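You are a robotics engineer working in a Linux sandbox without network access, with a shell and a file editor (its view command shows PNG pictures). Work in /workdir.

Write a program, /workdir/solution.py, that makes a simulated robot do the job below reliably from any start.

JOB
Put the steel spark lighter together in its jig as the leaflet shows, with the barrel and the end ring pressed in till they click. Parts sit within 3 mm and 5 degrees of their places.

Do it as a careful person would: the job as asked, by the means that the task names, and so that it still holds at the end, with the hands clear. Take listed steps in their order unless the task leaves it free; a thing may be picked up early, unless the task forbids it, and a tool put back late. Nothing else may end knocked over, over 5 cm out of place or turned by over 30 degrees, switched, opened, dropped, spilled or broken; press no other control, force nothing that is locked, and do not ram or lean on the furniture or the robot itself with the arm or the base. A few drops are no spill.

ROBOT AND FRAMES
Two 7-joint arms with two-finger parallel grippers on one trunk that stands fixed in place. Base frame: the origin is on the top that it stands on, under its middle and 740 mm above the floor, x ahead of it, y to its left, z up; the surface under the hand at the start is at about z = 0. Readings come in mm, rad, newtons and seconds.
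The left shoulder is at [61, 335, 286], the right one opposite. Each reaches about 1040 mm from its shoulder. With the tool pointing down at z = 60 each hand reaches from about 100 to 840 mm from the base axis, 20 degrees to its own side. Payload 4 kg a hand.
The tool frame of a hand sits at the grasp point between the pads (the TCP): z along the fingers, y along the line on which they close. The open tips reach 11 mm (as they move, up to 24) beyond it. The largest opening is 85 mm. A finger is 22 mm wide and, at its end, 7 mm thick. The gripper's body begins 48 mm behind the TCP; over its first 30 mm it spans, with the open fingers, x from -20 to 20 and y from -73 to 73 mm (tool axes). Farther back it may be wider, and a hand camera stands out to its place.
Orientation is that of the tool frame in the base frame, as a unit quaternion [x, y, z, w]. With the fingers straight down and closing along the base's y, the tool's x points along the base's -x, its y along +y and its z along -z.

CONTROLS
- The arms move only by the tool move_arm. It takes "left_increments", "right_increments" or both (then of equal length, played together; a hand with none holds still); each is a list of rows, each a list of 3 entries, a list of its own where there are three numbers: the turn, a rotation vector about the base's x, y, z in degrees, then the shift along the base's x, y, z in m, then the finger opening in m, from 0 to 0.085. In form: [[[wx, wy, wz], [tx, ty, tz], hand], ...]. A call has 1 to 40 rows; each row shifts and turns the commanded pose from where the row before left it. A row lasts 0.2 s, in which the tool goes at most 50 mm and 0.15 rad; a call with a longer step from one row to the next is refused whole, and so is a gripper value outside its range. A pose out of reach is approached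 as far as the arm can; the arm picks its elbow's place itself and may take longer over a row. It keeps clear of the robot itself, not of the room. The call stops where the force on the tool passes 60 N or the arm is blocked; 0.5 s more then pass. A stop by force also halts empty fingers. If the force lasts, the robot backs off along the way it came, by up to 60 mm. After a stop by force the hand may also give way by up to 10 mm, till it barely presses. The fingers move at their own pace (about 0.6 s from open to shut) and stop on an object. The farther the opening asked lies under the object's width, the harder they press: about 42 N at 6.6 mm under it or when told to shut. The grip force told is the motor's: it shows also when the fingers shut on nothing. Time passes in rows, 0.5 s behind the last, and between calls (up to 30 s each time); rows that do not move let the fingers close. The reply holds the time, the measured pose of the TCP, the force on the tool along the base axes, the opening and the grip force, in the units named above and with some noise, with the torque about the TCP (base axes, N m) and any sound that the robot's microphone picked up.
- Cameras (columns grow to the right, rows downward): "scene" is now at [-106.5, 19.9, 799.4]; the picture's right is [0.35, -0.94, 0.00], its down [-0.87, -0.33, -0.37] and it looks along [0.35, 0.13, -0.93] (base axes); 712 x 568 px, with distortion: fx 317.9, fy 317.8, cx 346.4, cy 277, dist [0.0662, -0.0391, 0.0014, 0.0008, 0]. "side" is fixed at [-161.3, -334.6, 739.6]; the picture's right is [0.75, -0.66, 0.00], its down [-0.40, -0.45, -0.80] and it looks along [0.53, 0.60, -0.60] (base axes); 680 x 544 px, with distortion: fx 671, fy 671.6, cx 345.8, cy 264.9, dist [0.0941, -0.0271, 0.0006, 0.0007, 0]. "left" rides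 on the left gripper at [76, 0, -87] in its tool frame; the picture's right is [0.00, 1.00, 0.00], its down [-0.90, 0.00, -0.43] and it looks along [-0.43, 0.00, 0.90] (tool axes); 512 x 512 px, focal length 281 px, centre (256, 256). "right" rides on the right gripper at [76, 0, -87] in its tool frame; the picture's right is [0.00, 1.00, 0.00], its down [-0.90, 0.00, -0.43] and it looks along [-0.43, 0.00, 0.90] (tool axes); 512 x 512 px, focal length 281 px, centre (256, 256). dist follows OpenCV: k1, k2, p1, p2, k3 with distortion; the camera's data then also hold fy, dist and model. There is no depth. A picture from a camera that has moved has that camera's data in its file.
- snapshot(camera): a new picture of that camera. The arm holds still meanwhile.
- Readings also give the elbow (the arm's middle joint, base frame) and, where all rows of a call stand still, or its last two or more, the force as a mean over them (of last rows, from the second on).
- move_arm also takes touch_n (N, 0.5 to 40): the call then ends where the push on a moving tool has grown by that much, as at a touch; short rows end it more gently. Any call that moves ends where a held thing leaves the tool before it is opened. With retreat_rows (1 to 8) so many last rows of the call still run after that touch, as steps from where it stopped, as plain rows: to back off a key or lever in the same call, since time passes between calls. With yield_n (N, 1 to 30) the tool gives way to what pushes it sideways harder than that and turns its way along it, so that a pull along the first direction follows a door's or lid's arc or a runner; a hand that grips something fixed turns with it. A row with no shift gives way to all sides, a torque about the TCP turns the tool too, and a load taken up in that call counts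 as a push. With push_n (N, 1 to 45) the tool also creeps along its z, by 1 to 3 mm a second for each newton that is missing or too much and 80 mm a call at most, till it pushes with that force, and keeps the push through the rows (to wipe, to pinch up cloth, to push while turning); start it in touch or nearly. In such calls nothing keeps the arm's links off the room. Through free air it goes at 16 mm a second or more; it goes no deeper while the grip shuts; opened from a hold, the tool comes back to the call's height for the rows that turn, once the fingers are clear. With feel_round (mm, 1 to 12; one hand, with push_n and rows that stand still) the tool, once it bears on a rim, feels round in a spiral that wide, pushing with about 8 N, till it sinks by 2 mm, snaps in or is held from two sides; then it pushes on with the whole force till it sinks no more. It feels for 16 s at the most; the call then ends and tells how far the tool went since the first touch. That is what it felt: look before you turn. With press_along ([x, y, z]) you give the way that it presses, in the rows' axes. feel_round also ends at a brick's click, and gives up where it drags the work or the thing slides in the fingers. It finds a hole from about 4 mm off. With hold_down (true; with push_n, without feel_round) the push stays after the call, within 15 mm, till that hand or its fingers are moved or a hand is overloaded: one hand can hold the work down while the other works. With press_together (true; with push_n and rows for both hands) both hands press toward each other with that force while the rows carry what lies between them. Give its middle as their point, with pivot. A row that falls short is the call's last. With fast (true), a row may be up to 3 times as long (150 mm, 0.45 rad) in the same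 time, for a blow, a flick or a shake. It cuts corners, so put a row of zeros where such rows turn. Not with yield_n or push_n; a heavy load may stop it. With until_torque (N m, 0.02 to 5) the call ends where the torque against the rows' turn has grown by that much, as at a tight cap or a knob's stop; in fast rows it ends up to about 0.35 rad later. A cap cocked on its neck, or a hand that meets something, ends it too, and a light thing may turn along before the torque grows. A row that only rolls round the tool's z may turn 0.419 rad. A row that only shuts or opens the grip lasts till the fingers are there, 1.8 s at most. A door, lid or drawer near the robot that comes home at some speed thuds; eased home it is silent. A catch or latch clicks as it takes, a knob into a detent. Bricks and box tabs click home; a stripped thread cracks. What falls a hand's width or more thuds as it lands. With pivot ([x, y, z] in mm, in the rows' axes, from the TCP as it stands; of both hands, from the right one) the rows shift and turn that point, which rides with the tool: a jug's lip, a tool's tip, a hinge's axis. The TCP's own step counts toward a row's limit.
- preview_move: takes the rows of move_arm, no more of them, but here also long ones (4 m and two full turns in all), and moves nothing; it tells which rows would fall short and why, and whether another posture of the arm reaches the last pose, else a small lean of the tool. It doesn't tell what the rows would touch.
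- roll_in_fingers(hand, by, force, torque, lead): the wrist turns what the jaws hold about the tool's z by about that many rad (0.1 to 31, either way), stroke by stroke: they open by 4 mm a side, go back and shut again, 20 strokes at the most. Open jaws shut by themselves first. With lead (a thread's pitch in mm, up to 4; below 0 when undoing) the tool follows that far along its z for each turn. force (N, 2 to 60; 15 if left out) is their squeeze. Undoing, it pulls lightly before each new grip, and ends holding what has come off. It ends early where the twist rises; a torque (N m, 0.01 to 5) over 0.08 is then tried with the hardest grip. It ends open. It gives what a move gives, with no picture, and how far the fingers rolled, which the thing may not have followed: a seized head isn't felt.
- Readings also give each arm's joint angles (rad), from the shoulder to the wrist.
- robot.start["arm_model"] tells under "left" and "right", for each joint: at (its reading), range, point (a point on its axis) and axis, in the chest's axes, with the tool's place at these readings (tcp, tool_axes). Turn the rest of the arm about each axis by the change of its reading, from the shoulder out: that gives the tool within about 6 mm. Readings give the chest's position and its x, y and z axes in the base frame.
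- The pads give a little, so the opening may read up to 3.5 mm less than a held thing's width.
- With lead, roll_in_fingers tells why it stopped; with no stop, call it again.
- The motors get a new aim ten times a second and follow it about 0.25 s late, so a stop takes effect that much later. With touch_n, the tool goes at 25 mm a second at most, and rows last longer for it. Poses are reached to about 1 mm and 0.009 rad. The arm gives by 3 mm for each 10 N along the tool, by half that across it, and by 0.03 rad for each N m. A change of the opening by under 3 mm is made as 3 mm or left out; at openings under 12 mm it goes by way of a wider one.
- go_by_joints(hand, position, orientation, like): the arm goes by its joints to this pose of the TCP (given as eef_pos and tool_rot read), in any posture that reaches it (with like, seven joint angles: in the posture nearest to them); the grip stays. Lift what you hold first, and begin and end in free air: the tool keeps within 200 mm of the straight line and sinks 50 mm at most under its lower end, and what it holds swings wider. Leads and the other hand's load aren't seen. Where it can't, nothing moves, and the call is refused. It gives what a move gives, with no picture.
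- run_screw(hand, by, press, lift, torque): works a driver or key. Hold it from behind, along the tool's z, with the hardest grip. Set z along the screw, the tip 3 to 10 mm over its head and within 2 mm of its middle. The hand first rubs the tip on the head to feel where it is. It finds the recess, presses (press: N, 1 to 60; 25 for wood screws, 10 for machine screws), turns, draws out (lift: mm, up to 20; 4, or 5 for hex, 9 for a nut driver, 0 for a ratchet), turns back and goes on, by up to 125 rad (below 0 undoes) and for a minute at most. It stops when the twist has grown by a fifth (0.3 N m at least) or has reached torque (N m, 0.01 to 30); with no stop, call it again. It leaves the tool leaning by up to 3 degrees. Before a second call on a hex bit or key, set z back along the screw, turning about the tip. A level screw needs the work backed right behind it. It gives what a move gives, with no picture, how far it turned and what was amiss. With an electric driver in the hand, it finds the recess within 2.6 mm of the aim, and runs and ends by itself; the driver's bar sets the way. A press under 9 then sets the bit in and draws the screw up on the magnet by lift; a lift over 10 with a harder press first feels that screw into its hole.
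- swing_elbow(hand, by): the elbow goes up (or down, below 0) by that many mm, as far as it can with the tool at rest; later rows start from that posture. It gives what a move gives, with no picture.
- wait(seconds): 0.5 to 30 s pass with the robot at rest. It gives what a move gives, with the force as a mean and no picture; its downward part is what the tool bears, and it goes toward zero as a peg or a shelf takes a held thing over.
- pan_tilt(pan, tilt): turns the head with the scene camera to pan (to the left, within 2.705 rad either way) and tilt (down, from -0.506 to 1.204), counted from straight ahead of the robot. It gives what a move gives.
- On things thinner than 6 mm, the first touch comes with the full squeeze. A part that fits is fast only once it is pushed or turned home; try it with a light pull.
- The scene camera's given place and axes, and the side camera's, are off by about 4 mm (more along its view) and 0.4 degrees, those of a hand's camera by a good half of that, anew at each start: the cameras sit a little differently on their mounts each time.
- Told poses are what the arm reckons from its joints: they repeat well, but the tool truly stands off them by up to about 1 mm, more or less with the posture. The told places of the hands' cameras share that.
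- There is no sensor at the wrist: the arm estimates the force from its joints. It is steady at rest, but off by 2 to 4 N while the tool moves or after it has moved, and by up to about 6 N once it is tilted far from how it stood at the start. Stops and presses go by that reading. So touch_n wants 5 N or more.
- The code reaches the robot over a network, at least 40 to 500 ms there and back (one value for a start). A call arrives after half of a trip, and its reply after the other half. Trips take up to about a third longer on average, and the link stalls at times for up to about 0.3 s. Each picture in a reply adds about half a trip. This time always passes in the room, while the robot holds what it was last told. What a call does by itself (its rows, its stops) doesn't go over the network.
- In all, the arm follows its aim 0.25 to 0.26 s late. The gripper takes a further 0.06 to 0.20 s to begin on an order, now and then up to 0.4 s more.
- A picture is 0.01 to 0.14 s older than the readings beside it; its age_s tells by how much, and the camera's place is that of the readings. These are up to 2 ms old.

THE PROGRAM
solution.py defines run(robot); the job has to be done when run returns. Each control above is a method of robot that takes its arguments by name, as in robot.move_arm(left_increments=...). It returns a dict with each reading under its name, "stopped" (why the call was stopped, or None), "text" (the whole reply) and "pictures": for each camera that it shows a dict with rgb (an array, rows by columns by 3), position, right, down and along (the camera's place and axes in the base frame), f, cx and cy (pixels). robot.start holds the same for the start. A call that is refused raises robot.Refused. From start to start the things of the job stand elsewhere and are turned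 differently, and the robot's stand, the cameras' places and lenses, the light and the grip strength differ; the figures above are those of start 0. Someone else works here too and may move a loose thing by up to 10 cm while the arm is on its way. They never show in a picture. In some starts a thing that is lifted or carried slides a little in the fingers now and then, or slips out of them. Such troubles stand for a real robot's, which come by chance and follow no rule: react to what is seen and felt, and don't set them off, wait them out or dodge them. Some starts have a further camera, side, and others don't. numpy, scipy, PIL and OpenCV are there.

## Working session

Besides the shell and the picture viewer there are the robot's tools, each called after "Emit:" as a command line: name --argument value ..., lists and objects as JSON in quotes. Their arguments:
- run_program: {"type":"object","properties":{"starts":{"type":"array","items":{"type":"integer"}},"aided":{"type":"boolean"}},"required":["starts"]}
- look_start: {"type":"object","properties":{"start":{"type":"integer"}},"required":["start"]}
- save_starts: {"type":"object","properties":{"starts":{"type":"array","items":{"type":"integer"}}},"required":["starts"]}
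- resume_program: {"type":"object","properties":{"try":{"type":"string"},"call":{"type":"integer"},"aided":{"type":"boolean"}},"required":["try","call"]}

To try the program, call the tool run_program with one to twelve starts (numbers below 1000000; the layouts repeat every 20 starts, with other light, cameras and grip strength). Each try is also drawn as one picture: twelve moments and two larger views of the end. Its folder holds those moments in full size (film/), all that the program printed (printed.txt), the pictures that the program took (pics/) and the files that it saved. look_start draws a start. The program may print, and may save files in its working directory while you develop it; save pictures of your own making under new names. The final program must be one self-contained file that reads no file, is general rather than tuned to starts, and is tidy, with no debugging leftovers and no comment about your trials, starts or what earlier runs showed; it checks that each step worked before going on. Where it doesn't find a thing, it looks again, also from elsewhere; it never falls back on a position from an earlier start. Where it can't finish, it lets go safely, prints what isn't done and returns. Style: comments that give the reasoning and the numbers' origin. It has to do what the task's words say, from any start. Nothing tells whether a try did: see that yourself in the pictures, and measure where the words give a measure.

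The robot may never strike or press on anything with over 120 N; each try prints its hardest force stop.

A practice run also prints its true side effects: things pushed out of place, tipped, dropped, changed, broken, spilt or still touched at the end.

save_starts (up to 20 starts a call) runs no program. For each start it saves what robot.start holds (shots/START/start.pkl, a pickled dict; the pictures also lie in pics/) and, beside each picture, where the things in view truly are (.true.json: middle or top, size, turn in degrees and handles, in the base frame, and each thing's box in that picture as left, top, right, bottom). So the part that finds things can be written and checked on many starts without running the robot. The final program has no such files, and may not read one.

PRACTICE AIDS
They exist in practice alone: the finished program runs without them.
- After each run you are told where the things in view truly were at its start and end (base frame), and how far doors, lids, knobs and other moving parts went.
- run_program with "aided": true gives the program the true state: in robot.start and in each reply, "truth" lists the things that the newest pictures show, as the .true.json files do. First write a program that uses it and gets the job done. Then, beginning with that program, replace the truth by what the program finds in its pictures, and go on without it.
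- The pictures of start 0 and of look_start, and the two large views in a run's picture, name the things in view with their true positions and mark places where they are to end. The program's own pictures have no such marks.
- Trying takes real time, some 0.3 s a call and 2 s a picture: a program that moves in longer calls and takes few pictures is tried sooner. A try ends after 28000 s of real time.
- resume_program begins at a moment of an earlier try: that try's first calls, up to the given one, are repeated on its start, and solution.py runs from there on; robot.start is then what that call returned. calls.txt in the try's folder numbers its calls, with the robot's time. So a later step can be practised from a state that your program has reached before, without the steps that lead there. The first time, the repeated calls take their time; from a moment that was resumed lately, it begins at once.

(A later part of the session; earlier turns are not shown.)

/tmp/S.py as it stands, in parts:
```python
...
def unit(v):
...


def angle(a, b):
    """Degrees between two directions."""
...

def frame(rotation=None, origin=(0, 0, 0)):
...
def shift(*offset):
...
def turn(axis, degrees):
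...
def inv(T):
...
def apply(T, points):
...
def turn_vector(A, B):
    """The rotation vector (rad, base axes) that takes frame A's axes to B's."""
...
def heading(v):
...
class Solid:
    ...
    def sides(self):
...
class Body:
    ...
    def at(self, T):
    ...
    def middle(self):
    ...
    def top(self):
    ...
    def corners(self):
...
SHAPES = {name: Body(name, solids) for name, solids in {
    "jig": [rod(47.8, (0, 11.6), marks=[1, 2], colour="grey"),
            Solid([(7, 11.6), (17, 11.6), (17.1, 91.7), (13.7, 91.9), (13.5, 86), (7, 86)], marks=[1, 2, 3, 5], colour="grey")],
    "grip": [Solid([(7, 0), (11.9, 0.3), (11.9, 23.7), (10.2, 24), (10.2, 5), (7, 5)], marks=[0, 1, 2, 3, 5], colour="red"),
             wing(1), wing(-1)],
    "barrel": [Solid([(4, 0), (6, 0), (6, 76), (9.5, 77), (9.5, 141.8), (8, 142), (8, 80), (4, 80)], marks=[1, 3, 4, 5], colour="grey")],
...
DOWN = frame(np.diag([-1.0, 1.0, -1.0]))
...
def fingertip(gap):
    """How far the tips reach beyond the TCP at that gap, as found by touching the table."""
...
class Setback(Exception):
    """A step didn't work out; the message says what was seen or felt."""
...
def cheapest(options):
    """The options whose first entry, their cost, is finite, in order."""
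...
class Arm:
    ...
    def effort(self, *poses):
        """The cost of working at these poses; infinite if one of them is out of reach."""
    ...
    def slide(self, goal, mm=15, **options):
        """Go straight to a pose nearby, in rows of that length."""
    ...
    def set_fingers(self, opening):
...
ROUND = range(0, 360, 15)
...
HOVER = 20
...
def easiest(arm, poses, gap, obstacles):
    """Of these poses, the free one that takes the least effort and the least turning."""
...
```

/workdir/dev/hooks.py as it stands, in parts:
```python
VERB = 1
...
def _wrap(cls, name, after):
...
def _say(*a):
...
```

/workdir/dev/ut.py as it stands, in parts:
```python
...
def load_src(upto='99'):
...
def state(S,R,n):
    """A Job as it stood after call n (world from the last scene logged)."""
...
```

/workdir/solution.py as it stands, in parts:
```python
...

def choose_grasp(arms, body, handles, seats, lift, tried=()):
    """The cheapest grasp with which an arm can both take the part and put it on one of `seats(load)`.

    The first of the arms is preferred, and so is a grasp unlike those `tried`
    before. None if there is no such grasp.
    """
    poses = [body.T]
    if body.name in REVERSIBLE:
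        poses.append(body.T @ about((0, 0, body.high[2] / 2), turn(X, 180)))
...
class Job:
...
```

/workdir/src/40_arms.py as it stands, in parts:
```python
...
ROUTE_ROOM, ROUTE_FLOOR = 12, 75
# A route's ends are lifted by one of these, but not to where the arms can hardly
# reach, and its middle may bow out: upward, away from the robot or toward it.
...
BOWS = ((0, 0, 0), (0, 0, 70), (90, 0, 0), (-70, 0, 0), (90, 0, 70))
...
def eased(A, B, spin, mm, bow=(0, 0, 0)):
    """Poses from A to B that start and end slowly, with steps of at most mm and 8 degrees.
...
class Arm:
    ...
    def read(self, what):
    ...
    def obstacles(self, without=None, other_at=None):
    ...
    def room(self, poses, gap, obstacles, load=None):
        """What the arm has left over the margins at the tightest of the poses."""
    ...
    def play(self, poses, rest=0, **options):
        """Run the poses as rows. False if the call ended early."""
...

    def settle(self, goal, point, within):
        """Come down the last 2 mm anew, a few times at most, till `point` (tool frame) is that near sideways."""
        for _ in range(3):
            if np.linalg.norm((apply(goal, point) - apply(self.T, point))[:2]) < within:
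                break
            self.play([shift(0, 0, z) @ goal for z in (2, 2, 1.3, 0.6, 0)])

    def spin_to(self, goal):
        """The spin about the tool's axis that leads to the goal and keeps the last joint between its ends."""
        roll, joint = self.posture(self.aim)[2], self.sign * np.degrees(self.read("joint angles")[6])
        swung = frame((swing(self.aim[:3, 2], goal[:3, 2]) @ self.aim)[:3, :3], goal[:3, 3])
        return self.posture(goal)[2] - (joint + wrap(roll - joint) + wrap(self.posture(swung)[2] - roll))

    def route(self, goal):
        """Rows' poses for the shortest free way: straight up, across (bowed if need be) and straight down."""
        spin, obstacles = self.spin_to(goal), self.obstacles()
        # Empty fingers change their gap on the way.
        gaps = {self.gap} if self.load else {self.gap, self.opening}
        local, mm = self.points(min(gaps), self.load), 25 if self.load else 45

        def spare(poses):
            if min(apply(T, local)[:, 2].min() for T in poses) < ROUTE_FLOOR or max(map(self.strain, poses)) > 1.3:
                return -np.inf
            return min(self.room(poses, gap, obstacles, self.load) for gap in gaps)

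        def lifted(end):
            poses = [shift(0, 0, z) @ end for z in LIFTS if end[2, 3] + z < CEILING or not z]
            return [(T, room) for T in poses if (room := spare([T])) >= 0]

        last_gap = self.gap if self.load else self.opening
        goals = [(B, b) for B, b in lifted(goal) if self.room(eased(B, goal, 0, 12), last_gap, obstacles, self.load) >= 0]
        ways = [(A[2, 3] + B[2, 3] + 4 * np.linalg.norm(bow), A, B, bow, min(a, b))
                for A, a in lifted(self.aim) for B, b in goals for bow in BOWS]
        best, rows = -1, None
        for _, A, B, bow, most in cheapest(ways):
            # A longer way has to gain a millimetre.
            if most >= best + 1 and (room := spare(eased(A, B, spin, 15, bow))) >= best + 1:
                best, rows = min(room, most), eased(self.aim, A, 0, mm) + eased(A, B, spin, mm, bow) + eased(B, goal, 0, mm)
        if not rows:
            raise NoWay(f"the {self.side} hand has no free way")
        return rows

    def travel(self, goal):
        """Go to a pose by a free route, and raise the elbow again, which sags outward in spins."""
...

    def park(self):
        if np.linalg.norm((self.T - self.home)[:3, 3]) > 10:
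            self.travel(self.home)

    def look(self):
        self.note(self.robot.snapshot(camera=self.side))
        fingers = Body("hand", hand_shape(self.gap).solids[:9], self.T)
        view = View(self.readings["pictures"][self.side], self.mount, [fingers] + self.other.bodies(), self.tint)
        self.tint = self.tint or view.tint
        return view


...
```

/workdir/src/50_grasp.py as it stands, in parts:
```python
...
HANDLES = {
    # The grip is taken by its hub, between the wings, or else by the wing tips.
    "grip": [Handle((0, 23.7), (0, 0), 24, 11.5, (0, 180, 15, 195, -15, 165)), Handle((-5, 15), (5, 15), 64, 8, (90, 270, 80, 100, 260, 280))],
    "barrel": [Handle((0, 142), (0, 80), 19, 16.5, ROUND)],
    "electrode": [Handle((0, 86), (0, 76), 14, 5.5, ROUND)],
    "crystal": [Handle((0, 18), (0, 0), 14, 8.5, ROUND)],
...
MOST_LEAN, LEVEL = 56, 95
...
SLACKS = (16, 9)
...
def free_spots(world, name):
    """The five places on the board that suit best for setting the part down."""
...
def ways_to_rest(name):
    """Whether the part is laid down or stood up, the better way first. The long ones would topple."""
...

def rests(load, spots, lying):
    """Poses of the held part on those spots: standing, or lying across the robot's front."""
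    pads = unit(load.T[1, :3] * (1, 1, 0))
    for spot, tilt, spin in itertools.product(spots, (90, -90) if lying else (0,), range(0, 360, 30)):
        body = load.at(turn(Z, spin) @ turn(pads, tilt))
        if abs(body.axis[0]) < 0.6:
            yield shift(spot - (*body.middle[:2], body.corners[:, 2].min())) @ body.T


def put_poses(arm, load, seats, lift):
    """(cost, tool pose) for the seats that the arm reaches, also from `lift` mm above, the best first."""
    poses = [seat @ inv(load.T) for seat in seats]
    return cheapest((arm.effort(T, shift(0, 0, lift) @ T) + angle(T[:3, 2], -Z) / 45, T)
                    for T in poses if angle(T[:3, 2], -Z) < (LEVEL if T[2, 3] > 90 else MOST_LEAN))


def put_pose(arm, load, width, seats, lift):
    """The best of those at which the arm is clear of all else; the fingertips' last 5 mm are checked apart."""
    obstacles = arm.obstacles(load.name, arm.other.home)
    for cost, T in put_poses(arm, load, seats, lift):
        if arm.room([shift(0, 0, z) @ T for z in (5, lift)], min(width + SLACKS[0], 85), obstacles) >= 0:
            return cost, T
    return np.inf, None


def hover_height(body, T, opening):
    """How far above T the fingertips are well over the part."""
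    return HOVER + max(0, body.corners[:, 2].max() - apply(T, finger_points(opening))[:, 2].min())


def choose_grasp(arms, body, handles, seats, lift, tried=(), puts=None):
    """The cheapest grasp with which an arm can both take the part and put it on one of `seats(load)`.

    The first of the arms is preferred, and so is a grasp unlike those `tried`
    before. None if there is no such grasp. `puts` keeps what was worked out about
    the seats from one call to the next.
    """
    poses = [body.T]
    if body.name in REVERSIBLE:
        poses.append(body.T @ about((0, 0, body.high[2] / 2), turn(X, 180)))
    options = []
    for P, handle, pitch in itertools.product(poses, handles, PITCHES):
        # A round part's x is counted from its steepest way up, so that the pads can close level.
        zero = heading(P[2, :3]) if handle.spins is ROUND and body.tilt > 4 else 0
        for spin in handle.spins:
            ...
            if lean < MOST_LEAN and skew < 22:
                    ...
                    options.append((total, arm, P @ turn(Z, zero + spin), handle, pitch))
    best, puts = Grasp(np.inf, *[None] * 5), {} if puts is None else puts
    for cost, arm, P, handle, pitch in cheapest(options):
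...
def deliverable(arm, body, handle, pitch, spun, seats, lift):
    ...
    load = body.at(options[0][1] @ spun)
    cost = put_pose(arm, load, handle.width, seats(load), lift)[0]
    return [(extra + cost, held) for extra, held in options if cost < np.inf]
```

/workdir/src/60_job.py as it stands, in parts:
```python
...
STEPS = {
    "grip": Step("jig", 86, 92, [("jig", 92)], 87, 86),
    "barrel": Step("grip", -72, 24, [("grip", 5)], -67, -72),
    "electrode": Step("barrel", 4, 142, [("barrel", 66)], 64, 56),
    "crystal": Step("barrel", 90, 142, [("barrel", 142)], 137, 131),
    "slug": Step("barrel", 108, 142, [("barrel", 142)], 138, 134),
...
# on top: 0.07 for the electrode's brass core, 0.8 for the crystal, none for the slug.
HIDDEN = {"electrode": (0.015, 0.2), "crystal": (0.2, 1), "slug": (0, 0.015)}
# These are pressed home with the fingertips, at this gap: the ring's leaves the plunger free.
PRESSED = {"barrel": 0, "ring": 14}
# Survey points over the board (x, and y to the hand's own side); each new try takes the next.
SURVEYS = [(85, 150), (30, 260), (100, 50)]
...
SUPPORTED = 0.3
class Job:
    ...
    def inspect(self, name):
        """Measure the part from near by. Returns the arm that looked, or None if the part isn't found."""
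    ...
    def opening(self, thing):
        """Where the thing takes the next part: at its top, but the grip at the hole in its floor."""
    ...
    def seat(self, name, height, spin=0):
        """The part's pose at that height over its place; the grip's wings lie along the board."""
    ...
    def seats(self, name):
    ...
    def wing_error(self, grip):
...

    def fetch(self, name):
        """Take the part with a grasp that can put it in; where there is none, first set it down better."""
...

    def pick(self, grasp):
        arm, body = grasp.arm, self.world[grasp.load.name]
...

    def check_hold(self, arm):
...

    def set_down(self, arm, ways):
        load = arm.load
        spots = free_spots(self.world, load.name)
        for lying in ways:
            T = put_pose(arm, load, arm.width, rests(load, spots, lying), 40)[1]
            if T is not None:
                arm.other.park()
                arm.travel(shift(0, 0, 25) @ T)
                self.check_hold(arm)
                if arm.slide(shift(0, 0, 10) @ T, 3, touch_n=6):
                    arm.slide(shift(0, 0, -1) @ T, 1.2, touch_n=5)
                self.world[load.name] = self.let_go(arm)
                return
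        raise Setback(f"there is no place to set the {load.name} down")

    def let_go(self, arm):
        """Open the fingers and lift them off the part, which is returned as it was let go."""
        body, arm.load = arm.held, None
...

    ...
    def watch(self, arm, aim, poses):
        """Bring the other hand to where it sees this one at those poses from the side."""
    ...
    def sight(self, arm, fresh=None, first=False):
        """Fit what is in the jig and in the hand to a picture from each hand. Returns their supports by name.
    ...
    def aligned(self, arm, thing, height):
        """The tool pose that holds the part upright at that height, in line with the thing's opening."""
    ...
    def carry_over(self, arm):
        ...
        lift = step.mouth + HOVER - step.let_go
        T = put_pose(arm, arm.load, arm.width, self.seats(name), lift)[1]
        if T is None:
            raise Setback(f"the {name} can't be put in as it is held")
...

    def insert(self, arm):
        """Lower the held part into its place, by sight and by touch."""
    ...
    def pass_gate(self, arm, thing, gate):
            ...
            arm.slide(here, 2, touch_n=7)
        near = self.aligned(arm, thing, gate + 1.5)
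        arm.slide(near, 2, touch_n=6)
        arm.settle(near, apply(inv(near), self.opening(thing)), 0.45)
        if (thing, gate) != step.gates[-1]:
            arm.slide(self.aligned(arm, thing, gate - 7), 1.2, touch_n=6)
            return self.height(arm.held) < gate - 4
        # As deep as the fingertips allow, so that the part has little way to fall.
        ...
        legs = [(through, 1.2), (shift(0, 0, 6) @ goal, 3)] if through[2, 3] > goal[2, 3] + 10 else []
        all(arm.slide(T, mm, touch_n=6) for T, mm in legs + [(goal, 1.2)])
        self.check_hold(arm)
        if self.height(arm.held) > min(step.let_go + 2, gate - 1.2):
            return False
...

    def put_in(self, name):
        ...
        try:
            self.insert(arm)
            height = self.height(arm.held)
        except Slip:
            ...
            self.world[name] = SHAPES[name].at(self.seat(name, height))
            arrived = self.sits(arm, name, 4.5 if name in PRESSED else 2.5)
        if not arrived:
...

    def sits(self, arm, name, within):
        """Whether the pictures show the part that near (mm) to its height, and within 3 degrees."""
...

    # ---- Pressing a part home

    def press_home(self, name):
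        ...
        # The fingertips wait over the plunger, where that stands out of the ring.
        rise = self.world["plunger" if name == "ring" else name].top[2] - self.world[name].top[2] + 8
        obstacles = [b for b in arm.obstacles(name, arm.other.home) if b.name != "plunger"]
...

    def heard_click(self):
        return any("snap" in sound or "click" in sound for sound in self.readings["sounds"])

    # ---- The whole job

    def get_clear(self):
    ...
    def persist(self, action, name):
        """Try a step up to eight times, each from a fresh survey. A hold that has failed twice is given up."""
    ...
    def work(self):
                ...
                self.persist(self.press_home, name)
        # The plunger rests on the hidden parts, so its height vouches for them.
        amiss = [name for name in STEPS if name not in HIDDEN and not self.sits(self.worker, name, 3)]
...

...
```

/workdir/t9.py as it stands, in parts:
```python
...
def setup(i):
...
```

```bash
cd /workdir && export OMP_NUM_THREADS=1; python calls.py 017_start63 213 245 | cut -c1-200; echo; python calls.py 017_start67 660 672 | cut -c1-200
```

```text
213 t577.8 l 7 ask [ 0.  0. 20.] w [-0.  0.  0.] err [ 0.7 -0.1 -0.1] p [ 440.8 -172.8   90.4] F [-0.9, 0.4, 0.1] gap 10.7 {} 
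214 t582.6 l 19 ask [-73.83 191.57 156.35] w [0.1 0.1 0.3] err [-0.97  0.63 -0.35] p [366.   19.4 246.4] F [-0.6, 0.0, 2.2] gap 10.7 {} 
215 t597.6 r 37 ask [ -58.8   572.04 -121.33] w [-71.  -27.6 148.5] err [ 0.7   0.56 -0.97] p [281.9  43.2 213. ] F [-0.3, -0.4, 2.3] gap 85.3 {} 
216 t600.2 swing_elbow {'hand': 'right', 'by': 46.975790087009045}
219 t621.1 l 6 ask [ -0.97   0.28 -12.05] w [-0.8 -1.5  0.1] err [ 0.07 -0.28  0.25] p [364.7  18.9 234.2] F [-0.5, -0.9, 2.0] gap 10.7 {'touch_n': 6} 
222 t625.4 l 7 ask [-0.2   0.31 -6.33] w [-0.1 -0.2 -0. ] err [0.3  0.59 0.63] p [364.8  19.8 228.5] F [-0.6, -1.0, 0.8] gap 10.7 {'touch_n': 6} 
223 t627.3 l 5 ask [ 0.02 -0.06 -0.06] w [ 0.  -0.1  0. ] err [ 0.08 -0.14 -0.24] p [364.9  19.6 228.2] F [-1.5, -1.2, 0.9] gap 10.7 {} 
224 t629.8 l 8 ask [-0.01 -0.01 -5.49] w [ 0.  0. -0.] err [ 0.31 -0.09  1.59] p [365.2  19.5 224.3] F [-2.5, -1.3, 4.7] gap 10.7 {'touch_n': 6} 
225 t631.9 l 6 ask [-0.08  0.01 -7.89] w [ 0.1  0.1 -0. ] err [-0.52  0.29  4.19] p [364.6  19.8 220.6] F [-1.7, -0.6, 2.5] gap 10.7 {'touch_n': 6} STOP
226 t634.1 l 7 ask [ 0.26 -0.24 13.16] w [0. 0. 0.] err [-0.06 -0.06  0.24] p [364.8  19.5 234. ] F [-0.3, -0.7, 0.0] gap 10.7 {'touch_n': 7} 
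229 t638.1 l 5 ask [ 0.26 -0.27 -3.68] w [ 0.2  0.2 -0. ] err [ 0.44  0.27 -0.22] p [365.5  19.5 230.1] F [-1.0, -0.4, 0.0] gap 10.7 {'touch_n': 6} 
230 t639.9 l 5 ask [-0.1  -0.06  0.01] w [-0. -0. -0.] err [0.2  0.06 0.19] p [365.6  19.5 230.3] F [-1.9, -0.6, 0.4] gap 10.7 {} 
231 t641.8 l 5 ask [-0.12 -0.06 -0.04] w [-0. -0. -0.] err [0.22 0.16 0.04] p [365.7  19.6 230.3] F [-0.9, 0.2, -0.2] gap 10.7 {} 
232 t643.7 l 5 ask [-0.15 -0.08 -0.04] w [-0. -0. -0.] err [ 0.05 -0.72 -0.06] p [365.6  18.8 230.2] F [-0.6, 0.8, 0.3] gap 10.7 {} 
233 t646.2 l 8 ask [-0.12  0.12 -5.52] w [-0. -0.  0.] err [-0.08  0.08 -0.08] p [365.4  19.  224.6] F [-0.5, -0.6, 0.7] gap 10.7 {'touch_n': 6} 
234 t648.6 l 6 ask [-0.07  0.07 -7.49] w [-0. -0. -0.] err [-0.03 -0.07  3.29] p [365.3  19.  220.4] F [-0.1, -0.7, 2.1] gap 10.7 {'touch_n': 6} STOP
235 t651.0 l 8 ask [ 0.    0.   28.24] w [0. 0. 0.] err [-0.4   0.4  -0.54] p [364.9  19.4 248.1] F [-1.2, -0.7, 0.7] gap 10.7 {} 
238 t655.4 l 8 ask [ 0.  0. 50.] w [-0.  0.  0.] err [ 0.3 -0.6  0.8] p [365.2  18.8 298.9] F [-0.3, -0.5, 0.7] gap 10.7 {} 
239 t658.3 r 10 ask [ 0.  0. 80.] w [0. 0. 0.] err [0.2 0.1 0.4] p [282.   43.3 293.2] F [-1.4, 0.9, 0.8] gap 85.3 {} 
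240 t665.2 l 1 ask [0. 0. 0.] w [0. 0. 0.] err [0.1 0.  0. ] p [365.3  18.8 298.6] F [-0.3, -0.5, 0.7] gap 10.7 {} 
241 t666.2 r 1 ask [0. 0. 0.] w [0. 0. 0.] err [ 0.   0.  -0.1] p [282.   43.2 292.8] F [-1.4, 0.8, 0.8] gap 85.3 {} 
242 t673.1 l 1 ask [0. 0. 0.] w [-0.  0.  0.] err [ 0.  -0.1  0. ] p [365.3  18.8 298.6] F [-0.3, -0.4, 0.8] gap 10.7 {} 
243 t674.2 r 1 ask [0. 0. 0.] w [ 0.  0. -0.] err [ 0.   0.  -0.1] p [282.   43.2 292.8] F [-1.3, 0.9, 0.8] gap 85.3 {} 
244 t681.7 l 1 ask [0. 0. 0.] w [-0.  0.  0.] err [ 0.1 -0.1  0.1] p [365.3  18.8 298.6] F [-0.4, -0.4, 0.9] gap 10.7 {} 
245 t682.8 r 1 ask [0. 0. 0.] w [ 0.  0. -0.] err [ 0.   0.  -0.1] p [282.   43.2 292.8] F [-1.3, 0.9, 0.8] gap 85.3 {} 

662 t1882.7 l 6 ask [ 0.42 -0.05 -5.59] w [-0.1  0.2  0. ] err [-0.12 -0.05 -0.41] p [270.6 139.9 221.3] F [-1.4, -0.5, -2.5] gap 10.8 {'touch_n': 6} 
663 t1884.4 l 5 ask [0.14 0.05 0.16] w [-0.  0. -0.] err [ 0.76 -0.25  0.14] p [271.5 139.7 221.6] F [-1.0, -0.6, -1.2] gap 10.8 {} 
664 t1886.1 l 5 ask [-0.08  0.1   0.09] w [-0.  0.  0.] err [ 0.08 -0.   -0.19] p [271.5 139.8 221.5] F [-1.0, -0.7, -1.6] gap 10.8 {} 
665 t1887.9 l 5 ask [-0.08  0.08  0.11] w [-0.  0.  0.] err [ 0.28 -0.08 -0.31] p [271.7 139.8 221.3] F [-0.1, -0.9, -2.0] gap 10.8 {} 
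666 t1890.2 l 8 ask [-0.13  0.08 -5.34] w [-0.  0. -0.] err [-0.07  0.82  1.74] p [271.5 140.7 217.7] F [0.3, -1.0, 2.8] gap 10.8 {'touch_n': 6} 
667 t1892.2 l 6 ask [-0.08 -0.15 -7.81] w [0. 0. 0.] err [ 0.38 -0.15  1.21] p [271.8 140.4 211.1] F [-0.6, -0.3, 7.3] gap 10.8 {'touch_n': 6} 
668 t1894.9 l 10 ask [-0.64 -0.29 -8.15] w [ 0.1 -0.   0. ] err [-0.26  0.19 -0.05] p [270.9 140.3 202.9] F [0.1, 0.6, 7.1] gap 10.8 {'touch_n': 6} 
669 t1896.9 l 3 ask [0. 0. 0.] w [0. 0. 0.] err [-0.2  0.2 -0.1] p [270.7 140.5 202.8] F [-1.0, -0.1, -1.6] gap 22.7 {} 
670 t1899.6 l 10 ask [ 0.    0.   55.78] w [ 0. -0. -0.] err [ 0.1  -0.1  -2.58] p [270.8 140.4 256. ] F [0.2, -0.5, -3.7] gap 22.7 {} 
```

View /workdir/start0/pics/000_side.png

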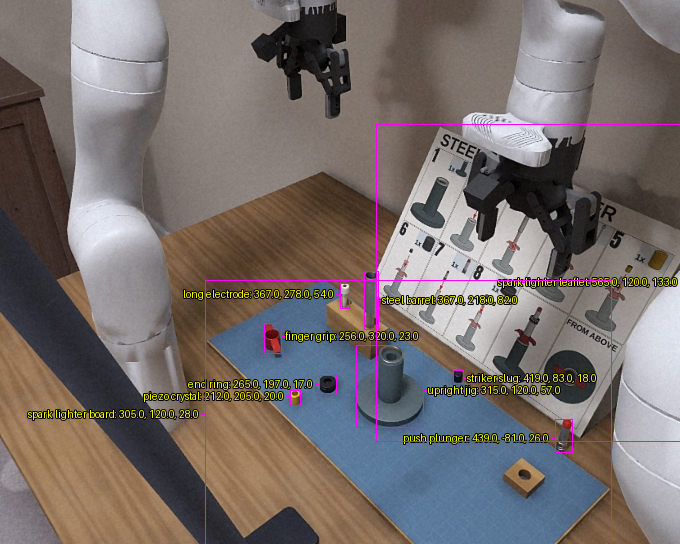

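```bash
cd /workdir && export OMP_NUM_THREADS=1; python calls.py 017_start63 103 112 | cut -c1-170; echo;  python calls.py 017_start70 88 97 | cut -c1-170; echo; python calls.py 017_start67 704 713 | cut -c1-170; grep -n "sight" runs/017_start67/printed.txt | tail -8; cat t16.py
```

```text
105 t289.6 l 9 ask [  0.49   1.09 -21.37] w [-0.8 -0.  -0.2] err [ 0.31  0.31 -0.73] p [366.4  20.6 199. ] F [-0.4, 0.3, 0.9] gap 0.0 {} 
106 t290.6 l 1 ask [-0.09 -0.54 -2.14] w [ 0.  -0.  -0.1] err [-0.11  0.24  0.04] p [366.2  20.3 196.9] F [-0.3, -0.7, 0.7] gap 0.0 {'touch_n': 6} 
107 t293.6 l 12 ask [  0.03  -0.06 -10.01] w [ 0.  -0.  -0.1] err [ 0.47 -1.14  5.31] p [366.7  19.1 192.2] F [-1.6, 0.3, 2.0] gap 0.0 {'touch_n': 6} STOP
108 t296.8 l 12 ask [0. 0. 0.] w [0. 0. 0.] err [ 1.  -0.7 -1.5] p [367.7  18.4 190.7] F [-7.6, 6.9, 45.1] gap 0.0 {'push_n': 45} 
109 t299.3 l 8 ask [ 0.  0. 30.] w [ 0. -0. -0.] err [ -1.8   1.9 -23.3] p [365.9  20.3 197.4] F [-1.1, 0.2, 1.1] gap 0.0 {} 
110 t301.4 l 6 ask [ 0.41 -0.24 23.46] w [ 0.1 -0.  -0. ] err [ 0.39 -0.56  0.84] p [366.7  19.5 221.7] F [-0.5, -0.1, 1.8] gap 36.0 {} 


706 t1972.5 r 7 ask [-0.2   0.16  9.4 ] w [-1.2  0.7  0.1] err [-0.   -0.26 -0.4 ] p [264.2 119.5 235.2] F [1.3, 1.0, 0.2] gap 13.7 {} 
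707 t1976.3 r 15 ask [  0.06   0.06 -34.55] w [-0.1 -0.   0. ] err [ 0.34 -0.56  0.25] p [264.6 119.  200.9] F [2.1, -0.1, 1.4] gap 13.7 {'touch_n': 6} 
708 t1979.3 r 12 ask [ -0.04   0.19 -10.05] w [-0.1 -0.   0. ] err [0.34 0.31 5.95] p [264.9 119.5 196.8] F [0.8, -1.2, 0.4] gap 13.7 {'touch_n': 6} STOP
709 t1982.4 r 12 ask [0. 0. 0.] w [0. 0. 0.] err [ 0.3  1.9 -1.4] p [265.2 121.4 195.4] F [-3.5, -9.6, 45.7] gap 14.8 {'push_n': 45} 
710 t1984.8 r 8 ask [ 0.  0. 30.] w [ 0.  0. -0.] err [ -0.8  -2.6 -27.3] p [264.4 118.8 198.1] F [2.3, 1.0, -0.8] gap 13.7 {} 
711 t1987.7 r 11 ask [ 0.03  0.96 57.19] w [-0.5  0.5  0.1] err [-0.03 -0.06  0.41] p [264.4 119.7 255.7] F [0.6, -0.7, 1.3] gap 36.4 {} 
10:#93 t231  sight barrel h -71.1 off [-0.1   0.24] tilt 0.3 wing -0.5 sup [0.65 0.59 0.63] e[-0.1  0.3  1.3]/0
114:#672 t1900  sight plunger h 124.4 off [1.2  0.35] tilt 2.1 wing 5.3 sup [0.59 0.57 0.62 0.6 ] e[ 1.5  0.1 -0.2]/0
119:#705 t1968  sight ring h 135.4 off [-0.31  0.31] tilt 0.7 wing 5.2 sup [0.62 0.58 0.56 0.62 0.72] e[-0.6 -0.3  0.3]/0
120:#713 t1988  sight ring h 134.4 off [-0.4  -0.37] tilt 0.5 wing 5.2 sup [0.62 0.54 0.57 0.66 0.68] e[-0.7 -0.3  0.4]/0
122:#715 t1988  sight grip h 86.2 off [0.36 0.16] tilt 0.3 wing 5.1 sup [0.62 0.57 0.66 0.68 0.53] e[-0.8 -0.3  0.2]/0
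123:#717 t1988  sight barrel h -72.0 off [-0.23  1.15] tilt 0.4 wing 5.2 sup [0.62 0.53 0.65 0.68 0.57] e[-0.7  0.7  0.1]/0
124:#719 t1988  sight plunger h 125.3 off [-0.89 -0.27] tilt 0.5 wing 5.1 sup [0.62 0.53 0.59 0.68 0.65] e[-1.1  0.  -0.2]/0
125:#721 t1988  sight ring h 134.3 off [-0.69 -0.85] tilt 0.7 wing 5.1 sup [0.62 0.54 0.58 0.66 0.68] e[-0.9 -0.2  0.3]/0
from t9 import *
def job(a):
    i,n=a; J=setup(i); w=J.world; st=S.STEPS[n]
    for k in S.STEPS:
        del w[k]
        if k==n: break
        if k not in S.HIDDEN: w[k]=S.SHAPES[k].at(J.seat(k,S.STEPS[k].seat))
    out=f'{i} {n} jig {w["jig"].foot[:2]}'; puts={}; t=time.time(); c=0
    for x,y in ((-70,-150),(-70,150),(0,-130)):
        spot=S.apply(w['board'].T,(x,y,11)); out+=f'\n   {spot[:2]}'
        for h in range(0,360,30):
            b=S.SHAPES[n].at(S.turn(S.Z,h)@S.turn(S.Y,90)@S.turn(S.Z,90)); b.T=S.shift(spot-(*b.middle[:2],b.corners[:,2].min()))@b.T
            g=S.choose_grasp(J.arms,b,S.HANDLES[n],lambda l:J.seats(n),st.mouth+S.HOVER-st.let_go,puts=puts); c+=1
            out+='    - ' if not g else ' %4.1f%s'%(g.cost,g.arm.side[0])
    return out+'\n  %.2f s each; deliverable '%((time.time()-t)/c)+str(sorted((k[0][0],k[2]) for k,v in puts.items() if v))
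for o in Pool(2).map(job,[(7,'plunger'),(9,'plunger'),(7,'barrel'),(9,'barrel'),(7,'electrode'),(9,'electrode')]): print(o)Traceback (most recent call last):
  File "/workdir/calls.py", line 2, in <module>
    S=load_src(); R=Run(S,sys.argv[1]); lo,hi=int(sys.argv[2]),int(sys.argv[3]); last={}
                    ~~~^^^^^^^^^^^^^^^
  File "/workdir/dev/ut.py", line 30, in __init__
    s.S=S; s.d=d if d.startswith('runs') else sorted(glob.glob(f'runs/*{d}'))[-1]; s.L=pickle.load(open(s.d+'/log.pkl','rb'))
                                                                                                   ~~~~^^^^^^^^^^^^^^^^^^^^^
FileNotFoundError: [Errno 2] No such file or directory: 'runs/017_start70/log.pkl'
```

```bash
cd /workdir && cp -r src /tmp/src_bak1 && python - <<'E'
import re
p='src/40_arms.py'; s=open(p).read()
old=s[s.index("# A route's ends are lifted by one of these"):s.index("BOWS = ")]
new='''# A route's ends are lifted, but not to where the arms can hardly reach, or an empty hand
# is drawn back along its fingers. Its middle may bow out: upward, forward or backward.
ENDS, CEILING = [(up, 0) for up in (0, 25, 50, 80, 120, 170, 230, 300)] + [(0, 80), (0, 150), (60, 150)], 440
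'''
s=s.replace(old,new)
old=s[s.index("    def settle(self"):s.index("    def spin_to")]
new='''    def settle(self, goal, point, within):
        """Come down the last 2 mm anew, a few times at most, till `point` (tool frame) is that near sideways."""
        for _ in range(3):
            if np.linalg.norm((apply(goal, point) - apply(self.T, point))[:2]) < within:
                break
            self.play([shift(0, 0, z) @ goal for z in (2, 2, 1.3, 0.6, 0)], touch_n=6)

'''
s=s.replace(old,new)
old=s[s.index("        def lifted(end):"):s.index("        best, rows = -1, None")]
new='''        def ends(end, gap, least):
            for up, back in ENDS:
                T = shift(0, 0, up) @ end @ shift(0, 0, -back)
                if (T[2, 3] < CEILING or not up) and not (back and self.load) and (room := spare([T])) >= 0:
                    if self.room(eased(T, end, 0, 12), gap, obstacles, self.load) >= least:
                        yield up + 2 * back, T, room

        # A hand that starts within a margin may leave it, but mustn't go deeper.
        starts = ends(self.aim, self.gap, min(0, self.room([self.aim], self.gap, obstacles, self.load) - 1))
        goals = ends(goal, self.gap if self.load else self.opening, 0)
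        ways = [(a + b + 4 * np.linalg.norm(bow), A, B, bow, min(room_a, room_b))
                for (a, A, room_a), (b, B, room_b), bow in itertools.product(starts, goals, BOWS)]
'''
s=s.replace(old,new)
s=s.replace('''"""Rows' poses for the shortest free way: straight up, across (bowed if need be) and straight down."""''','''"""Rows' poses for the shortest free way: straight out, across (bowed if need be) and straight in."""''')
old=s[s.index("    def park(self):"):s.index("    def look(self):")]
new='''    def park(self):
        """Go home. If there is no way, the other arm makes room first."""
        if np.linalg.norm((self.T - self.home)[:3, 3]) > 10:
            try:
                self.travel(self.home)
            except NoWay:
                self.other.travel(self.other.home)
                self.travel(self.home)

'''
s=s.replace(old,new)
open(p,'w').write(s)
E
cat > t17.py <<'E'
from dev.ut import *
import time
S=load_src()
for d,n in (('017_start61',111),('017_start61',129),('017_start63',245)):
    R=Run(S,d); J=state(S,R,n)
    for a in J.arms:
        a.aim=a.T; t=time.time(); a.opening=a.gap
        print(d,a.side,a.T[:3,3],a.T[:3,2],'room %.1f'%a.room([a.T],a.gap,a.obstacles()),end=' ')
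        try: r=a.route(a.home); print('rows',len(r),[T[:3,3].round(0) for T in r[::6]],'%.1fs'%(time.time()-t))
        except S.NoWay as e: print(e,'%.1fs'%(time.time()-t))
E
OMP_NUM_THREADS=1 python t17.py
```

```text
017_start61 left [366.8  19.3 220.8] [ 0.  0. -1.] room 12.0 rows 17 [array([367.,  19., 221.]), array([356., 216., 265.]), array([344., 450., 317.])] 0.3s
017_start61 right [280.3  42.9 168.1] [ 0.68 -0.19 -0.71] room 12.0 the right hand has no free way 15.8s
017_start61 left [340.5 529.9 334.7] [ 0.  0. -1.] room 12.0 rows 3 [array([340., 530., 335.])] 0.2s
017_start61 right [ 340.5 -530.5  334.6] [-0.  0. -1.] room 12.0 rows 3 [array([ 340., -530.,  335.])] 0.1s
017_start63 left [365.3  18.9 298.6] [ 0.03 -0.01 -1.  ] room 12.0 rows 17 [array([365.,  19., 324.]), array([356., 216., 338.]), array([344., 450., 354.])] 0.4s
017_start63 right [282.   43.2 292.8] [ 0.68 -0.18 -0.71] room 12.0 the right hand has no free way 9.7s
```

```bash
cd /workdir && python - <<'E'
p='src/60_job.py'; s=open(p).read()
def rep(a,b):
    global s
    assert s.count(a)==1,(s.count(a),a)
    s=s.replace(a,b)
def between(a,b,new):
    global s
    i=s.index(a); j=s.index(b,i); s=s[:i]+new+s[j:]
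rep('''[("barrel", 66)], 64, 56)''','''[("barrel", 142), ("barrel", 66)], 64, 56)''')
rep('''"electrode": (0.015, 0.2)''','''"electrode": (0.015, 0.12)''')
between("# These are pressed home","# Survey points",'''# These are pressed home with the fingertips: their gap (the ring's leaves the plunger free),
# how far the part stands proud if nothing pushes it, the force, and whether it clicks.
# A snap fit takes 45 N at the most; the plunger only drags in the bore, with about 9 N.
Press = collections.namedtuple("Press", "gap proud force clicks")
PRESSED = {"barrel": Press(0, 2, 45, True), "plunger": Press(0, 16, 25, False), "ring": Press(14, 2, 45, True)}
''')
between("        near = self.aligned(arm, thing, gate + 1.5)","        if (thing, gate) != step.gates[-1]:",'''        near = self.aligned(arm, thing, gate + 1.5)
        arm.slide(near, 2, touch_n=6)
        if self.height(arm.held) > gate + 3:
            return False
        arm.settle(near, apply(inv(near), self.opening(thing)), 0.45)
''')
between("        all(arm.slide(T, mm, touch_n=6) for T, mm in legs","        if self.height(arm.held) > min(",'''        all(arm.slide(T, mm, touch_n=18 if name == "plunger" else 6) for T, mm in legs + [(goal, 1.2)])
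        self.check_hold(arm)
        if name == "plunger":
            # It drags in the bore. Once it is in it stays in, since drawing it back would lift the lighter.
            self.sight(arm, first=True)
            return self.height(arm.held) < gate - 2
''')
between("        try:\n            self.insert(arm)","        self.let_go(arm)\n        if name in HIDDEN",'''        proud = PRESSED[name].proud if name in PRESSED else 0
        try:
            self.insert(arm)
            height = self.height(arm.held)
        except Slip:
            # What slips out over its hole may well fall into it.
            height = STEPS[name].seat + proud
''')
rep("self.sits(arm, name, 4.5 if name in PRESSED else 2.5)","self.sits(arm, name, proud + 2.5)")
between("    # ---- Pressing a part home","    def heard_click",'''    # ---- Pressing a part home, and setting the wings right

    def stand_by(self, name, gap):
        """Have the working hand wait upright over the part, with the other one watching.

        Returns the tool pose with the fingertips on the part, and how far over that they are clear of the plunger.
        """
        arm = self.worker
        rise = self.world.get("plunger" if "plunger" in self.placed else name).top[2] - self.world[name].top[2] + 8
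        obstacles = [b for b in arm.obstacles(name, arm.other.home) if b.name != "plunger"]
        T = easiest(arm, [shift(self.world[name].top + fingertip(gap) * Z) @ turn(Z, spin) @ DOWN for spin in ROUND], gap, obstacles)
        waiting = shift(0, 0, rise + HOVER) @ T
        if np.linalg.norm(turn_vector(arm.T, T)) > 0.15 or np.linalg.norm((arm.T - waiting)[:3, 3]) > 40:
            arm.other.park()
            arm.opening = 36
            arm.travel(waiting)
            self.watch(arm, self.world[name].top, [T, waiting])
            if not self.sits(arm, name, PRESSED[name].proud + 2.5):
                raise Setback(f"the {name} doesn't show in its place")
        return frame(T[:3, :3], self.world[name].top + fingertip(gap) * Z), rise

    def press_home(self, name):
        """Press the part down with the fingertips, and check its height and its click."""
        arm, (gap, _, force, clicks) = self.worker, PRESSED[name]
        T, rise = self.stand_by(name, gap)
        arm.opening = gap
        arm.slide(shift(0, 0, rise) @ T, 6, rest=2)
        arm.slide(shift(0, 0, 4) @ T, 3, touch_n=6)
        if arm.T[2, 3] < T[2, 3] + 6:
            arm.slide(shift(0, 0, -6) @ T, 1.2, touch_n=6)
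            arm.play([], rest=12, push_n=force)
            if clicks and not self.heard_click():
                # The force may read 4 N high; 4 mm more add 7 N, which keeps under the arm's stop at 60 N.
                arm.rise(-4, 1)
            # The fingertips tell the part's height to half a millimetre.
            self.world[name].T = shift(0, 0, (arm.T - T)[2, 3]) @ self.world[name].T
        # After a push the aim lies up to 30 mm deep.
        arm.rise(30, 6)
        arm.opening = 36
        arm.slide(shift(0, 0, rise + HOVER) @ T, 8)
        if not self.sits(arm, name, 2.5) or clicks and not self.heard_click():
            raise Setback(f"the {name} isn't home after pressing")

''')
rep('''    # ---- The whole job
''','''    def straighten(self, name):
        """The lighter turns freely in its jig. If the wings have come off their line, turn it back by its ring."""
        arm, (T, rise) = self.worker, self.stand_by("ring", 25)
        if self.sight(arm, fresh=name)[name] < SUPPORTED:
            raise Setback(f"the {name} doesn't show in its place")
        error = self.wing_error(self.world[name])
        if abs(error) > 2:
            hold = shift(0, 0, -9) @ T
            arm.slide(shift(0, 0, rise) @ T, 8)
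            arm.slide(hold, 3, touch_n=7)
            arm.set_fingers(0)
            arm.slide(hold @ turn(Z, error), rest=2)
            arm.set_fingers(36)
            arm.rise(rise + HOVER + 9, 8)
            self.world[name].T = self.world[name].T @ turn(Z, -error)
            if not self.sits(arm, name, 2.5):
                raise Setback("the wings are still off their line")

    # ---- The whole job
''')
rep('''        # The plunger rests on the hidden parts''','''        self.persist(self.straighten, "grip")
        # The plunger rests on the hidden parts''')
rep("self.world.get(\"plunger\" if \"plunger\" in self.placed else name)","self.world[\"plunger\" if name == \"ring\" else name]")
open(p,'w').write(s)
E
sed -n '/def sight/,/return {body/p' src/60_job.py | head -5; OMP_NUM_THREADS=1 timeout 550 python t16.py
```

```text
    def sight(self, arm, fresh=None, first=False):
        """Fit what is in the jig and in the hand to a picture from each hand. Returns their supports by name.

        A part and its hole show in the same pictures, so the cameras' and the arms'
        errors drop out of the offset between them. `fresh` names a part whose height
7 plunger jig [265. 120.]
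   [185. -30.]  6.3l  7.2l  7.2l  7.1l  7.1l  7.1l  7.2l  7.2l  7.2l  7.4l  8.0l  6.9l
   [185. 270.]  7.7r  8.0l  9.1l    -     -     -     -     -     -   7.9l  8.5r  7.3r
   [255. -10.]  6.0l  6.7l  6.9l  6.9l  6.7r  6.9l  6.9l  6.7l  6.0l  7.0l  7.6r  7.0l
  1.22 s each; deliverable [('l', -90), ('l', -80), ('l', -65), ('l', -55), ('l', -45), ('l', -35), ('l', 35), ('l', 45), ('l', 55), ('l', 65), ('r', -90), ('r', -80), ('r', -65), ('r', -55), ('r', -45), ('r', -35), ('r', 35), ('r', 45), ('r', 55), ('r', 65)]
9 plunger jig [365. -30.]
   [ 285. -180.]  5.5l  5.4l  5.3l  5.2l  5.2l  5.3l  5.4l  5.5l  5.6l  6.8l  6.8l  6.1l
   [285. 120.]  5.8r  6.6r  7.2r  7.1r  5.9r  5.8r  5.7r  5.6r  5.5r  5.6r  5.7r  5.8r
   [ 355. -160.]  5.5l  5.4l  5.3l  5.2l  5.1l  5.2l  5.3l  5.4l  5.5l  6.5l  6.8l  6.6l
  1.18 s each; deliverable [('l', -90), ('l', -80), ('l', -65), ('l', -55), ('l', -45), ('l', -35), ('l', 35), ('l', 45), ('l', 55), ('l', 65), ('l', 80), ('l', 90), ('r', -90), ('r', -80), ('r', -65), ('r', -55), ('r', -45), ('r', -35), ('r', 35), ('r', 45), ('r', 55), ('r', 65), ('r', 80), ('r', 90)]
7 barrel jig [265. 120.]
   [185. -30.]  5.5l  6.5l  8.1l  8.1r  8.7r    -     -     -   8.3l  8.0l  7.9l  6.6l
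   [185. 270.]  5.9r  6.2r  7.5l    -     -     -     -     -  11.7r  5.6r  5.7r  5.7r
   [255. -10.]  5.7l  6.0l  8.1l  8.5l  7.2r  6.8r  8.1l  6.0l  5.7l    -   7.3r  8.4r
  1.64 s each; deliverable [('l', -90), ('l', -80), ('l', -65), ('l', -55), ('l', -45), ('l', -35), ('l', 35), ('l', 45), ('l', 55), ('l', 65), ('r', -90), ('r', -80), ('r', -65), ('r', -55), ('r', -45), ('r', -35), ('r', 35), ('r', 45), ('r', 55), ('r', 65)]
9 barrel jig [365. -30.]
   [ 285. -180.]  5.4l  5.3l  5.4l  8.5l    -   7.7l  5.0l  5.3l  5.7l  7.0l  7.0l  6.3l
   [285. 120.]  5.7r  6.5l  6.5l  7.0r  5.8r  5.5r  5.6r  5.9r  5.9r  5.9r  5.8r  5.6r
   [ 355. -160.]  5.5l  5.5l  5.4l  8.1l  5.2l  5.3l  5.3l  5.3l  5.5l  9.5l  7.2l  8.2r
  1.62 s each; deliverable [('l', -90), ('l', -80), ('l', -65), ('l', -55), ('l', -45), ('l', -35), ('l', 35), ('l', 45), ('l', 55), ('l', 65), ('l', 80), ('l', 90), ('r', -90), ('r', -80), ('r', -65), ('r', -55), ('r', -45), ('r', -35), ('r', 35), ('r', 45), ('r', 55), ('r', 65), ('r', 80)]
7 electrode jig [265. 120.]
   [185. -30.]  8.9l  9.2l    -     -     -     -     -     -     -   9.6l    -   8.7l
   [185. 270.]  8.0r  8.2r 10.2r    -     -     -     -     -     -   7.7r    -   7.9r
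   [255. -10.]  8.6l  8.9l  9.2l    -   9.5r  9.8r  9.2l  8.9l  8.6l  9.2l    -   8.8l
  0.16 s each; deliverable [('l', -90), ('l', -80), ('l', -65), ('l', -55), ('l', 55), ('l', 65), ('r', -90), ('r', -80), ('r', -65), ('r', -55), ('r', 55), ('r', 65)]
9 electrode jig [365. -30.]
   [ 285. -180.]  7.6l  7.5l  7.4l    -     -     -   7.4l  7.5l  7.6l  9.0l  8.9l  8.3l
   [285. 120.]  7.8r  8.7r    -   9.2r  7.8r  7.8r  7.8r  7.8r  7.7r  7.8r  7.8r  7.8r
   [ 355. -160.]  7.6l  7.5l  7.4l    -   7.2l  7.3l  7.4l  7.5l  7.6l  9.1l  8.9l  8.9l
  0.18 s each; deliverable [('l', -90), ('l', -80), ('l', -65), ('l', -55), ('l', 55), ('l', 65), ('l', 80), ('l', 90), ('r', -90), ('r', -80), ('r', -65), ('r', -55), ('r', 55), ('r', 65), ('r', 80)]
```

```bash
cd /workdir && python - <<'E'
def edit(p,pairs):
    s=open(p).read()
    for a,b in pairs:
        if isinstance(a,tuple):
            i=s.index(a[0]); j=s.index(a[1],i); s=s[:i]+b+s[j:]
        else:
            assert s.count(a)==1,(s.count(a),a); s=s.replace(a,b)
    open(p,'w').write(s)
open('dev/ed.py','w').write('''def edit(p,pairs):
    s=open(p).read()
    for a,b in pairs:
        if isinstance(a,tuple):
            i=s.index(a[0]); j=s.index(a[1],i); s=s[:i]+b+s[j:]
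        else:
            assert s.count(a)==1,(s.count(a),a); s=s.replace(a,b)
    open(p,'w').write(s)
''')
edit('src/50_grasp.py',[
(('def rests(load','def hover_height'),'''def rests(load, spots, lying):
    """Poses of the held part on those spots: standing, or lying with the pads at its sides."""
    pads = unit(load.T[1, :3] * (1, 1, 0))
    for spot, tilt, spin in itertools.product(spots, (90, -90) if lying else (0,), range(0, 360, 30)):
        body = load.at(turn(Z, spin) @ turn(pads, tilt))
        yield shift(spot - (*body.middle[:2], body.corners[:, 2].min())) @ body.T


def put_poses(arm, load, seats, lift):
    """(cost, tool pose) for the seats that the arm reaches, also from `lift` mm above, the best first."""
    poses = [seat @ inv(load.T) for seat in seats]
    return cheapest((arm.effort(T, shift(0, 0, lift) @ T) + angle(T[:3, 2], -Z) / 45, T)
                    for T in poses if angle(T[:3, 2], -Z) < (LEVEL if T[2, 3] > 90 else MOST_LEAN))


def free_puts(arm, load, width, seats, lift):
    """Those of them at which the arm is clear of all else; the fingertips' last 5 mm are checked apart."""
    obstacles = arm.obstacles(load.name, arm.other.home)
    for cost, T in put_poses(arm, load, seats, lift):
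        if arm.room([shift(0, 0, z) @ T for z in (5, lift)], min(width + SLACKS[0], 85), obstacles) >= 0:
            yield cost, T


'''),
('tried=(), puts=None):','tried=()):'),
('''    before. None if there is no such grasp. `puts` keeps what was worked out about
    the seats from one call to the next.
''','''    before. None if there is no such grasp.
'''),
('{} if puts is None else puts','{}'),
('''    cost = put_pose(arm, load, handle.width, seats(load), lift)[0]
    return [(extra + cost, held) for extra, held in options if cost < np.inf]''','''    for cost, _ in free_puts(arm, load, handle.width, seats(load), lift):
        return [(extra + cost, held) for extra, held in options]
    return []'''),
])
edit('src/60_job.py',[
(('    def fetch(self','    def pick(self'),'''    def direct_grasp(self, arms, body):
        """The best grasp that both takes the part as it lies and puts it in."""
        step = STEPS[body.name]
        return choose_grasp(arms, body, HANDLES[body.name], lambda load: self.seats(body.name),
                            step.mouth + HOVER - step.let_go, self.tried)

    def fetch(self, name):
        """Take the part with a grasp that can put it in; where there is none, first set it down better."""
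        for _ in range(4):
            arm = self.inspect(name)
            if not arm:
                raise Setback(f"the {name} wasn't found")
            arms, body = [arm, arm.other], self.world[name]
            if grasp := self.direct_grasp(arms, body):
                self.pick(grasp)
                return grasp.arm
            spots = free_spots(self.world, name)
            for lying in ways_to_rest(name):
                # The grip comes to lie flat only when it is held by its wings.
                handles = HANDLES[name][-1:] if lying else HANDLES[name]
                if grasp := choose_grasp(arms, body, handles, lambda load: rests(load, spots, lying), 40, self.tried):
                    self.pick(grasp)
                    self.set_down(grasp.arm, [lying])
                    break
            else:
                break
        raise Setback(f"no grasp reaches the {name}")

'''),
(('    def set_down(self','    def let_go'),'''    def set_down(self, arm, ways):
        """Set the held part on the board, if possible so that the next grasp can put it in."""
        load = arm.load
        spots = free_spots(self.world, load.name)
        puts = itertools.chain(*(free_puts(arm, load, arm.width, rests(load, spots, lying), 40) for lying in ways))
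        poses = [T for _, T in itertools.islice(puts, 15)]
        if not poses:
            raise Setback(f"there is no place to set the {load.name} down")
        T = next((T for T in poses if self.direct_grasp(self.arms, load.at(T @ load.T))), poses[0])
        arm.other.park()
        arm.travel(shift(0, 0, 25) @ T)
        self.check_hold(arm)
        if arm.slide(shift(0, 0, 10) @ T, 3, touch_n=6):
            arm.slide(shift(0, 0, -1) @ T, 1.2, touch_n=5)
        self.world[load.name] = self.let_go(arm)

'''),
('''        T = put_pose(arm, arm.load, arm.width, self.seats(name), lift)[1]
''','''        _, T = next(free_puts(arm, arm.load, arm.width, self.seats(name), lift), (0, None))
'''),
])
E
cat > t18.py <<'E'
from t9 import *
import itertools
def job(i):
    J=setup(i); w=J.world; out=f'{i}:'
    for n,st in S.STEPS.items():
        t=time.time(); b=w[n]; A=J.arms; H=S.HANDLES[n]
        g=J.direct_grasp(A,b)
        if not g:
            sp=S.free_spots(w,n)
            for lying in S.ways_to_rest(n):
                g=S.choose_grasp(A,b,H[-1:] if lying else H,lambda l:S.rests(l,sp,lying),40)
                if g: break
            if not g: out+=f'\n  {n} NONE'
            else:
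                del w[n]; out+=f'\n  {n} reloc lying={lying} {g.arm.side} cost {g.cost:.1f} t {time.time()-t:.0f}:'
                for c,T in itertools.islice(S.free_puts(g.arm,g.load,g.width,S.rests(g.load,sp,lying),40),15):
                    bb=g.load.at(T@g.load.T); d=J.direct_grasp(A,bb)
                    out+=f'\n      {c:.1f} {bb.middle.round(0)} h {S.heading(bb.axis):.0f} '+('-' if not d else f'{d.arm.side} {d.cost:.1f} lean {S.angle(d.T[:3,2],-S.Z):.0f} pitch {S.angle(d.load.axis,-S.Z):.0f}')+f' t {time.time()-t:.0f}'
        elif g.cost>3: out+=f'\n   {n} {g.arm.side} cost {g.cost:.1f} lean {S.angle(g.T[:3,2],-S.Z):.0f} pitch {S.angle(g.load.axis,-S.Z):.0f} t {time.time()-t:.0f}'
        w.pop(n,None)
        if n not in S.HIDDEN: w[n]=S.SHAPES[n].at(J.seat(n,st.seat))
    return out
for o in Pool(2).map(job,list(map(int,sys.argv[1:]))): print(o)
E
ls /tmp/pose*.pkl; OMP_NUM_THREADS=1 timeout 570 python t18.py 1 3 7 10
```

```text
/tmp/pose1.pkl
/tmp/pose10.pkl
/tmp/pose3.pkl
/tmp/pose7.pkl
1:
   grip right cost 7.1 lean 25 pitch 65 t 1
3:
  grip reloc lying=True right cost 5.7 t 3:
      0.0 [285. 220.  23.] h -110 left 7.1 lean 45 pitch 45 t 4
      0.0 [285. 170.  23.] h -110 left 7.1 lean 45 pitch 45 t 5
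      0.0 [320. 220.  23.] h -110 left 7.1 lean 45 pitch 45 t 5
      0.1 [320. 220.  23.] h -140 left 8.8 lean 56 pitch 35 t 6
      0.1 [285. 170.  23.] h -140 left 7.4 lean 45 pitch 45 t 7
      0.1 [285. 220.  23.] h -140 left 9.0 lean 56 pitch 35 t 7
      0.1 [285. 220.  23.] h -80 left 7.1 lean 45 pitch 45 t 8
      0.1 [285. 170.  23.] h -80 left 8.4 lean 35 pitch 55 t 9
      0.1 [320. 220.  23.] h -80 left 8.6 lean 25 pitch 65 t 11
      0.2 [320. 220.  23.] h -170 right 7.2 lean 55 pitch 35 t 12
      0.2 [285. 170.  23.] h -170 right 8.0 lean 45 pitch 45 t 12
      0.2 [285. 220.  23.] h -170 right 7.7 lean 45 pitch 45 t 13
      0.2 [285. 220.  23.] h -50 right 7.6 lean 45 pitch 45 t 14
      0.2 [285. 170.  23.] h -50 right 7.9 lean 45 pitch 45 t 16
      0.2 [320. 220.  23.] h -50 right 8.2 lean 25 pitch 65 t 17
7:
   plunger right cost 6.1 lean 10 pitch 80 t 3
10:
   slug left cost 4.4 lean 20 pitch 20 t 2
   plunger left cost 6.2 lean 18 pitch 90 t 1
```

```bash
cd /workdir && cat > dev/twist.py <<'E'
_we = Job.wing_error
Job.wing_error = lambda j, g: _we(j, g) - (0 if 'ring' in j.placed else 7)
E
cat >> dev/hooks.py <<'E'
_wrap(Job, 'straighten', lambda j, r, v, n: _say(' straighten looks', len(v) // 2, 'wing %.1f' % j.wing_error(j.world['grip'])))
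E
cat > mk.sh <<'E'
#!/bin/sh
# mk.sh [verbosity] [extra hooks]: dev build
V=${1:-1}; [ $# -gt 0 ] && shift
cat src/*.py dev/rec.py dev/hooks.py "$@" | sed "s/^VERB = 1/VERB = $V/" > solution.py && python -m py_compile solution.py
E
./mk.sh 1 dev/twist.py
```

```text
(no output)
```

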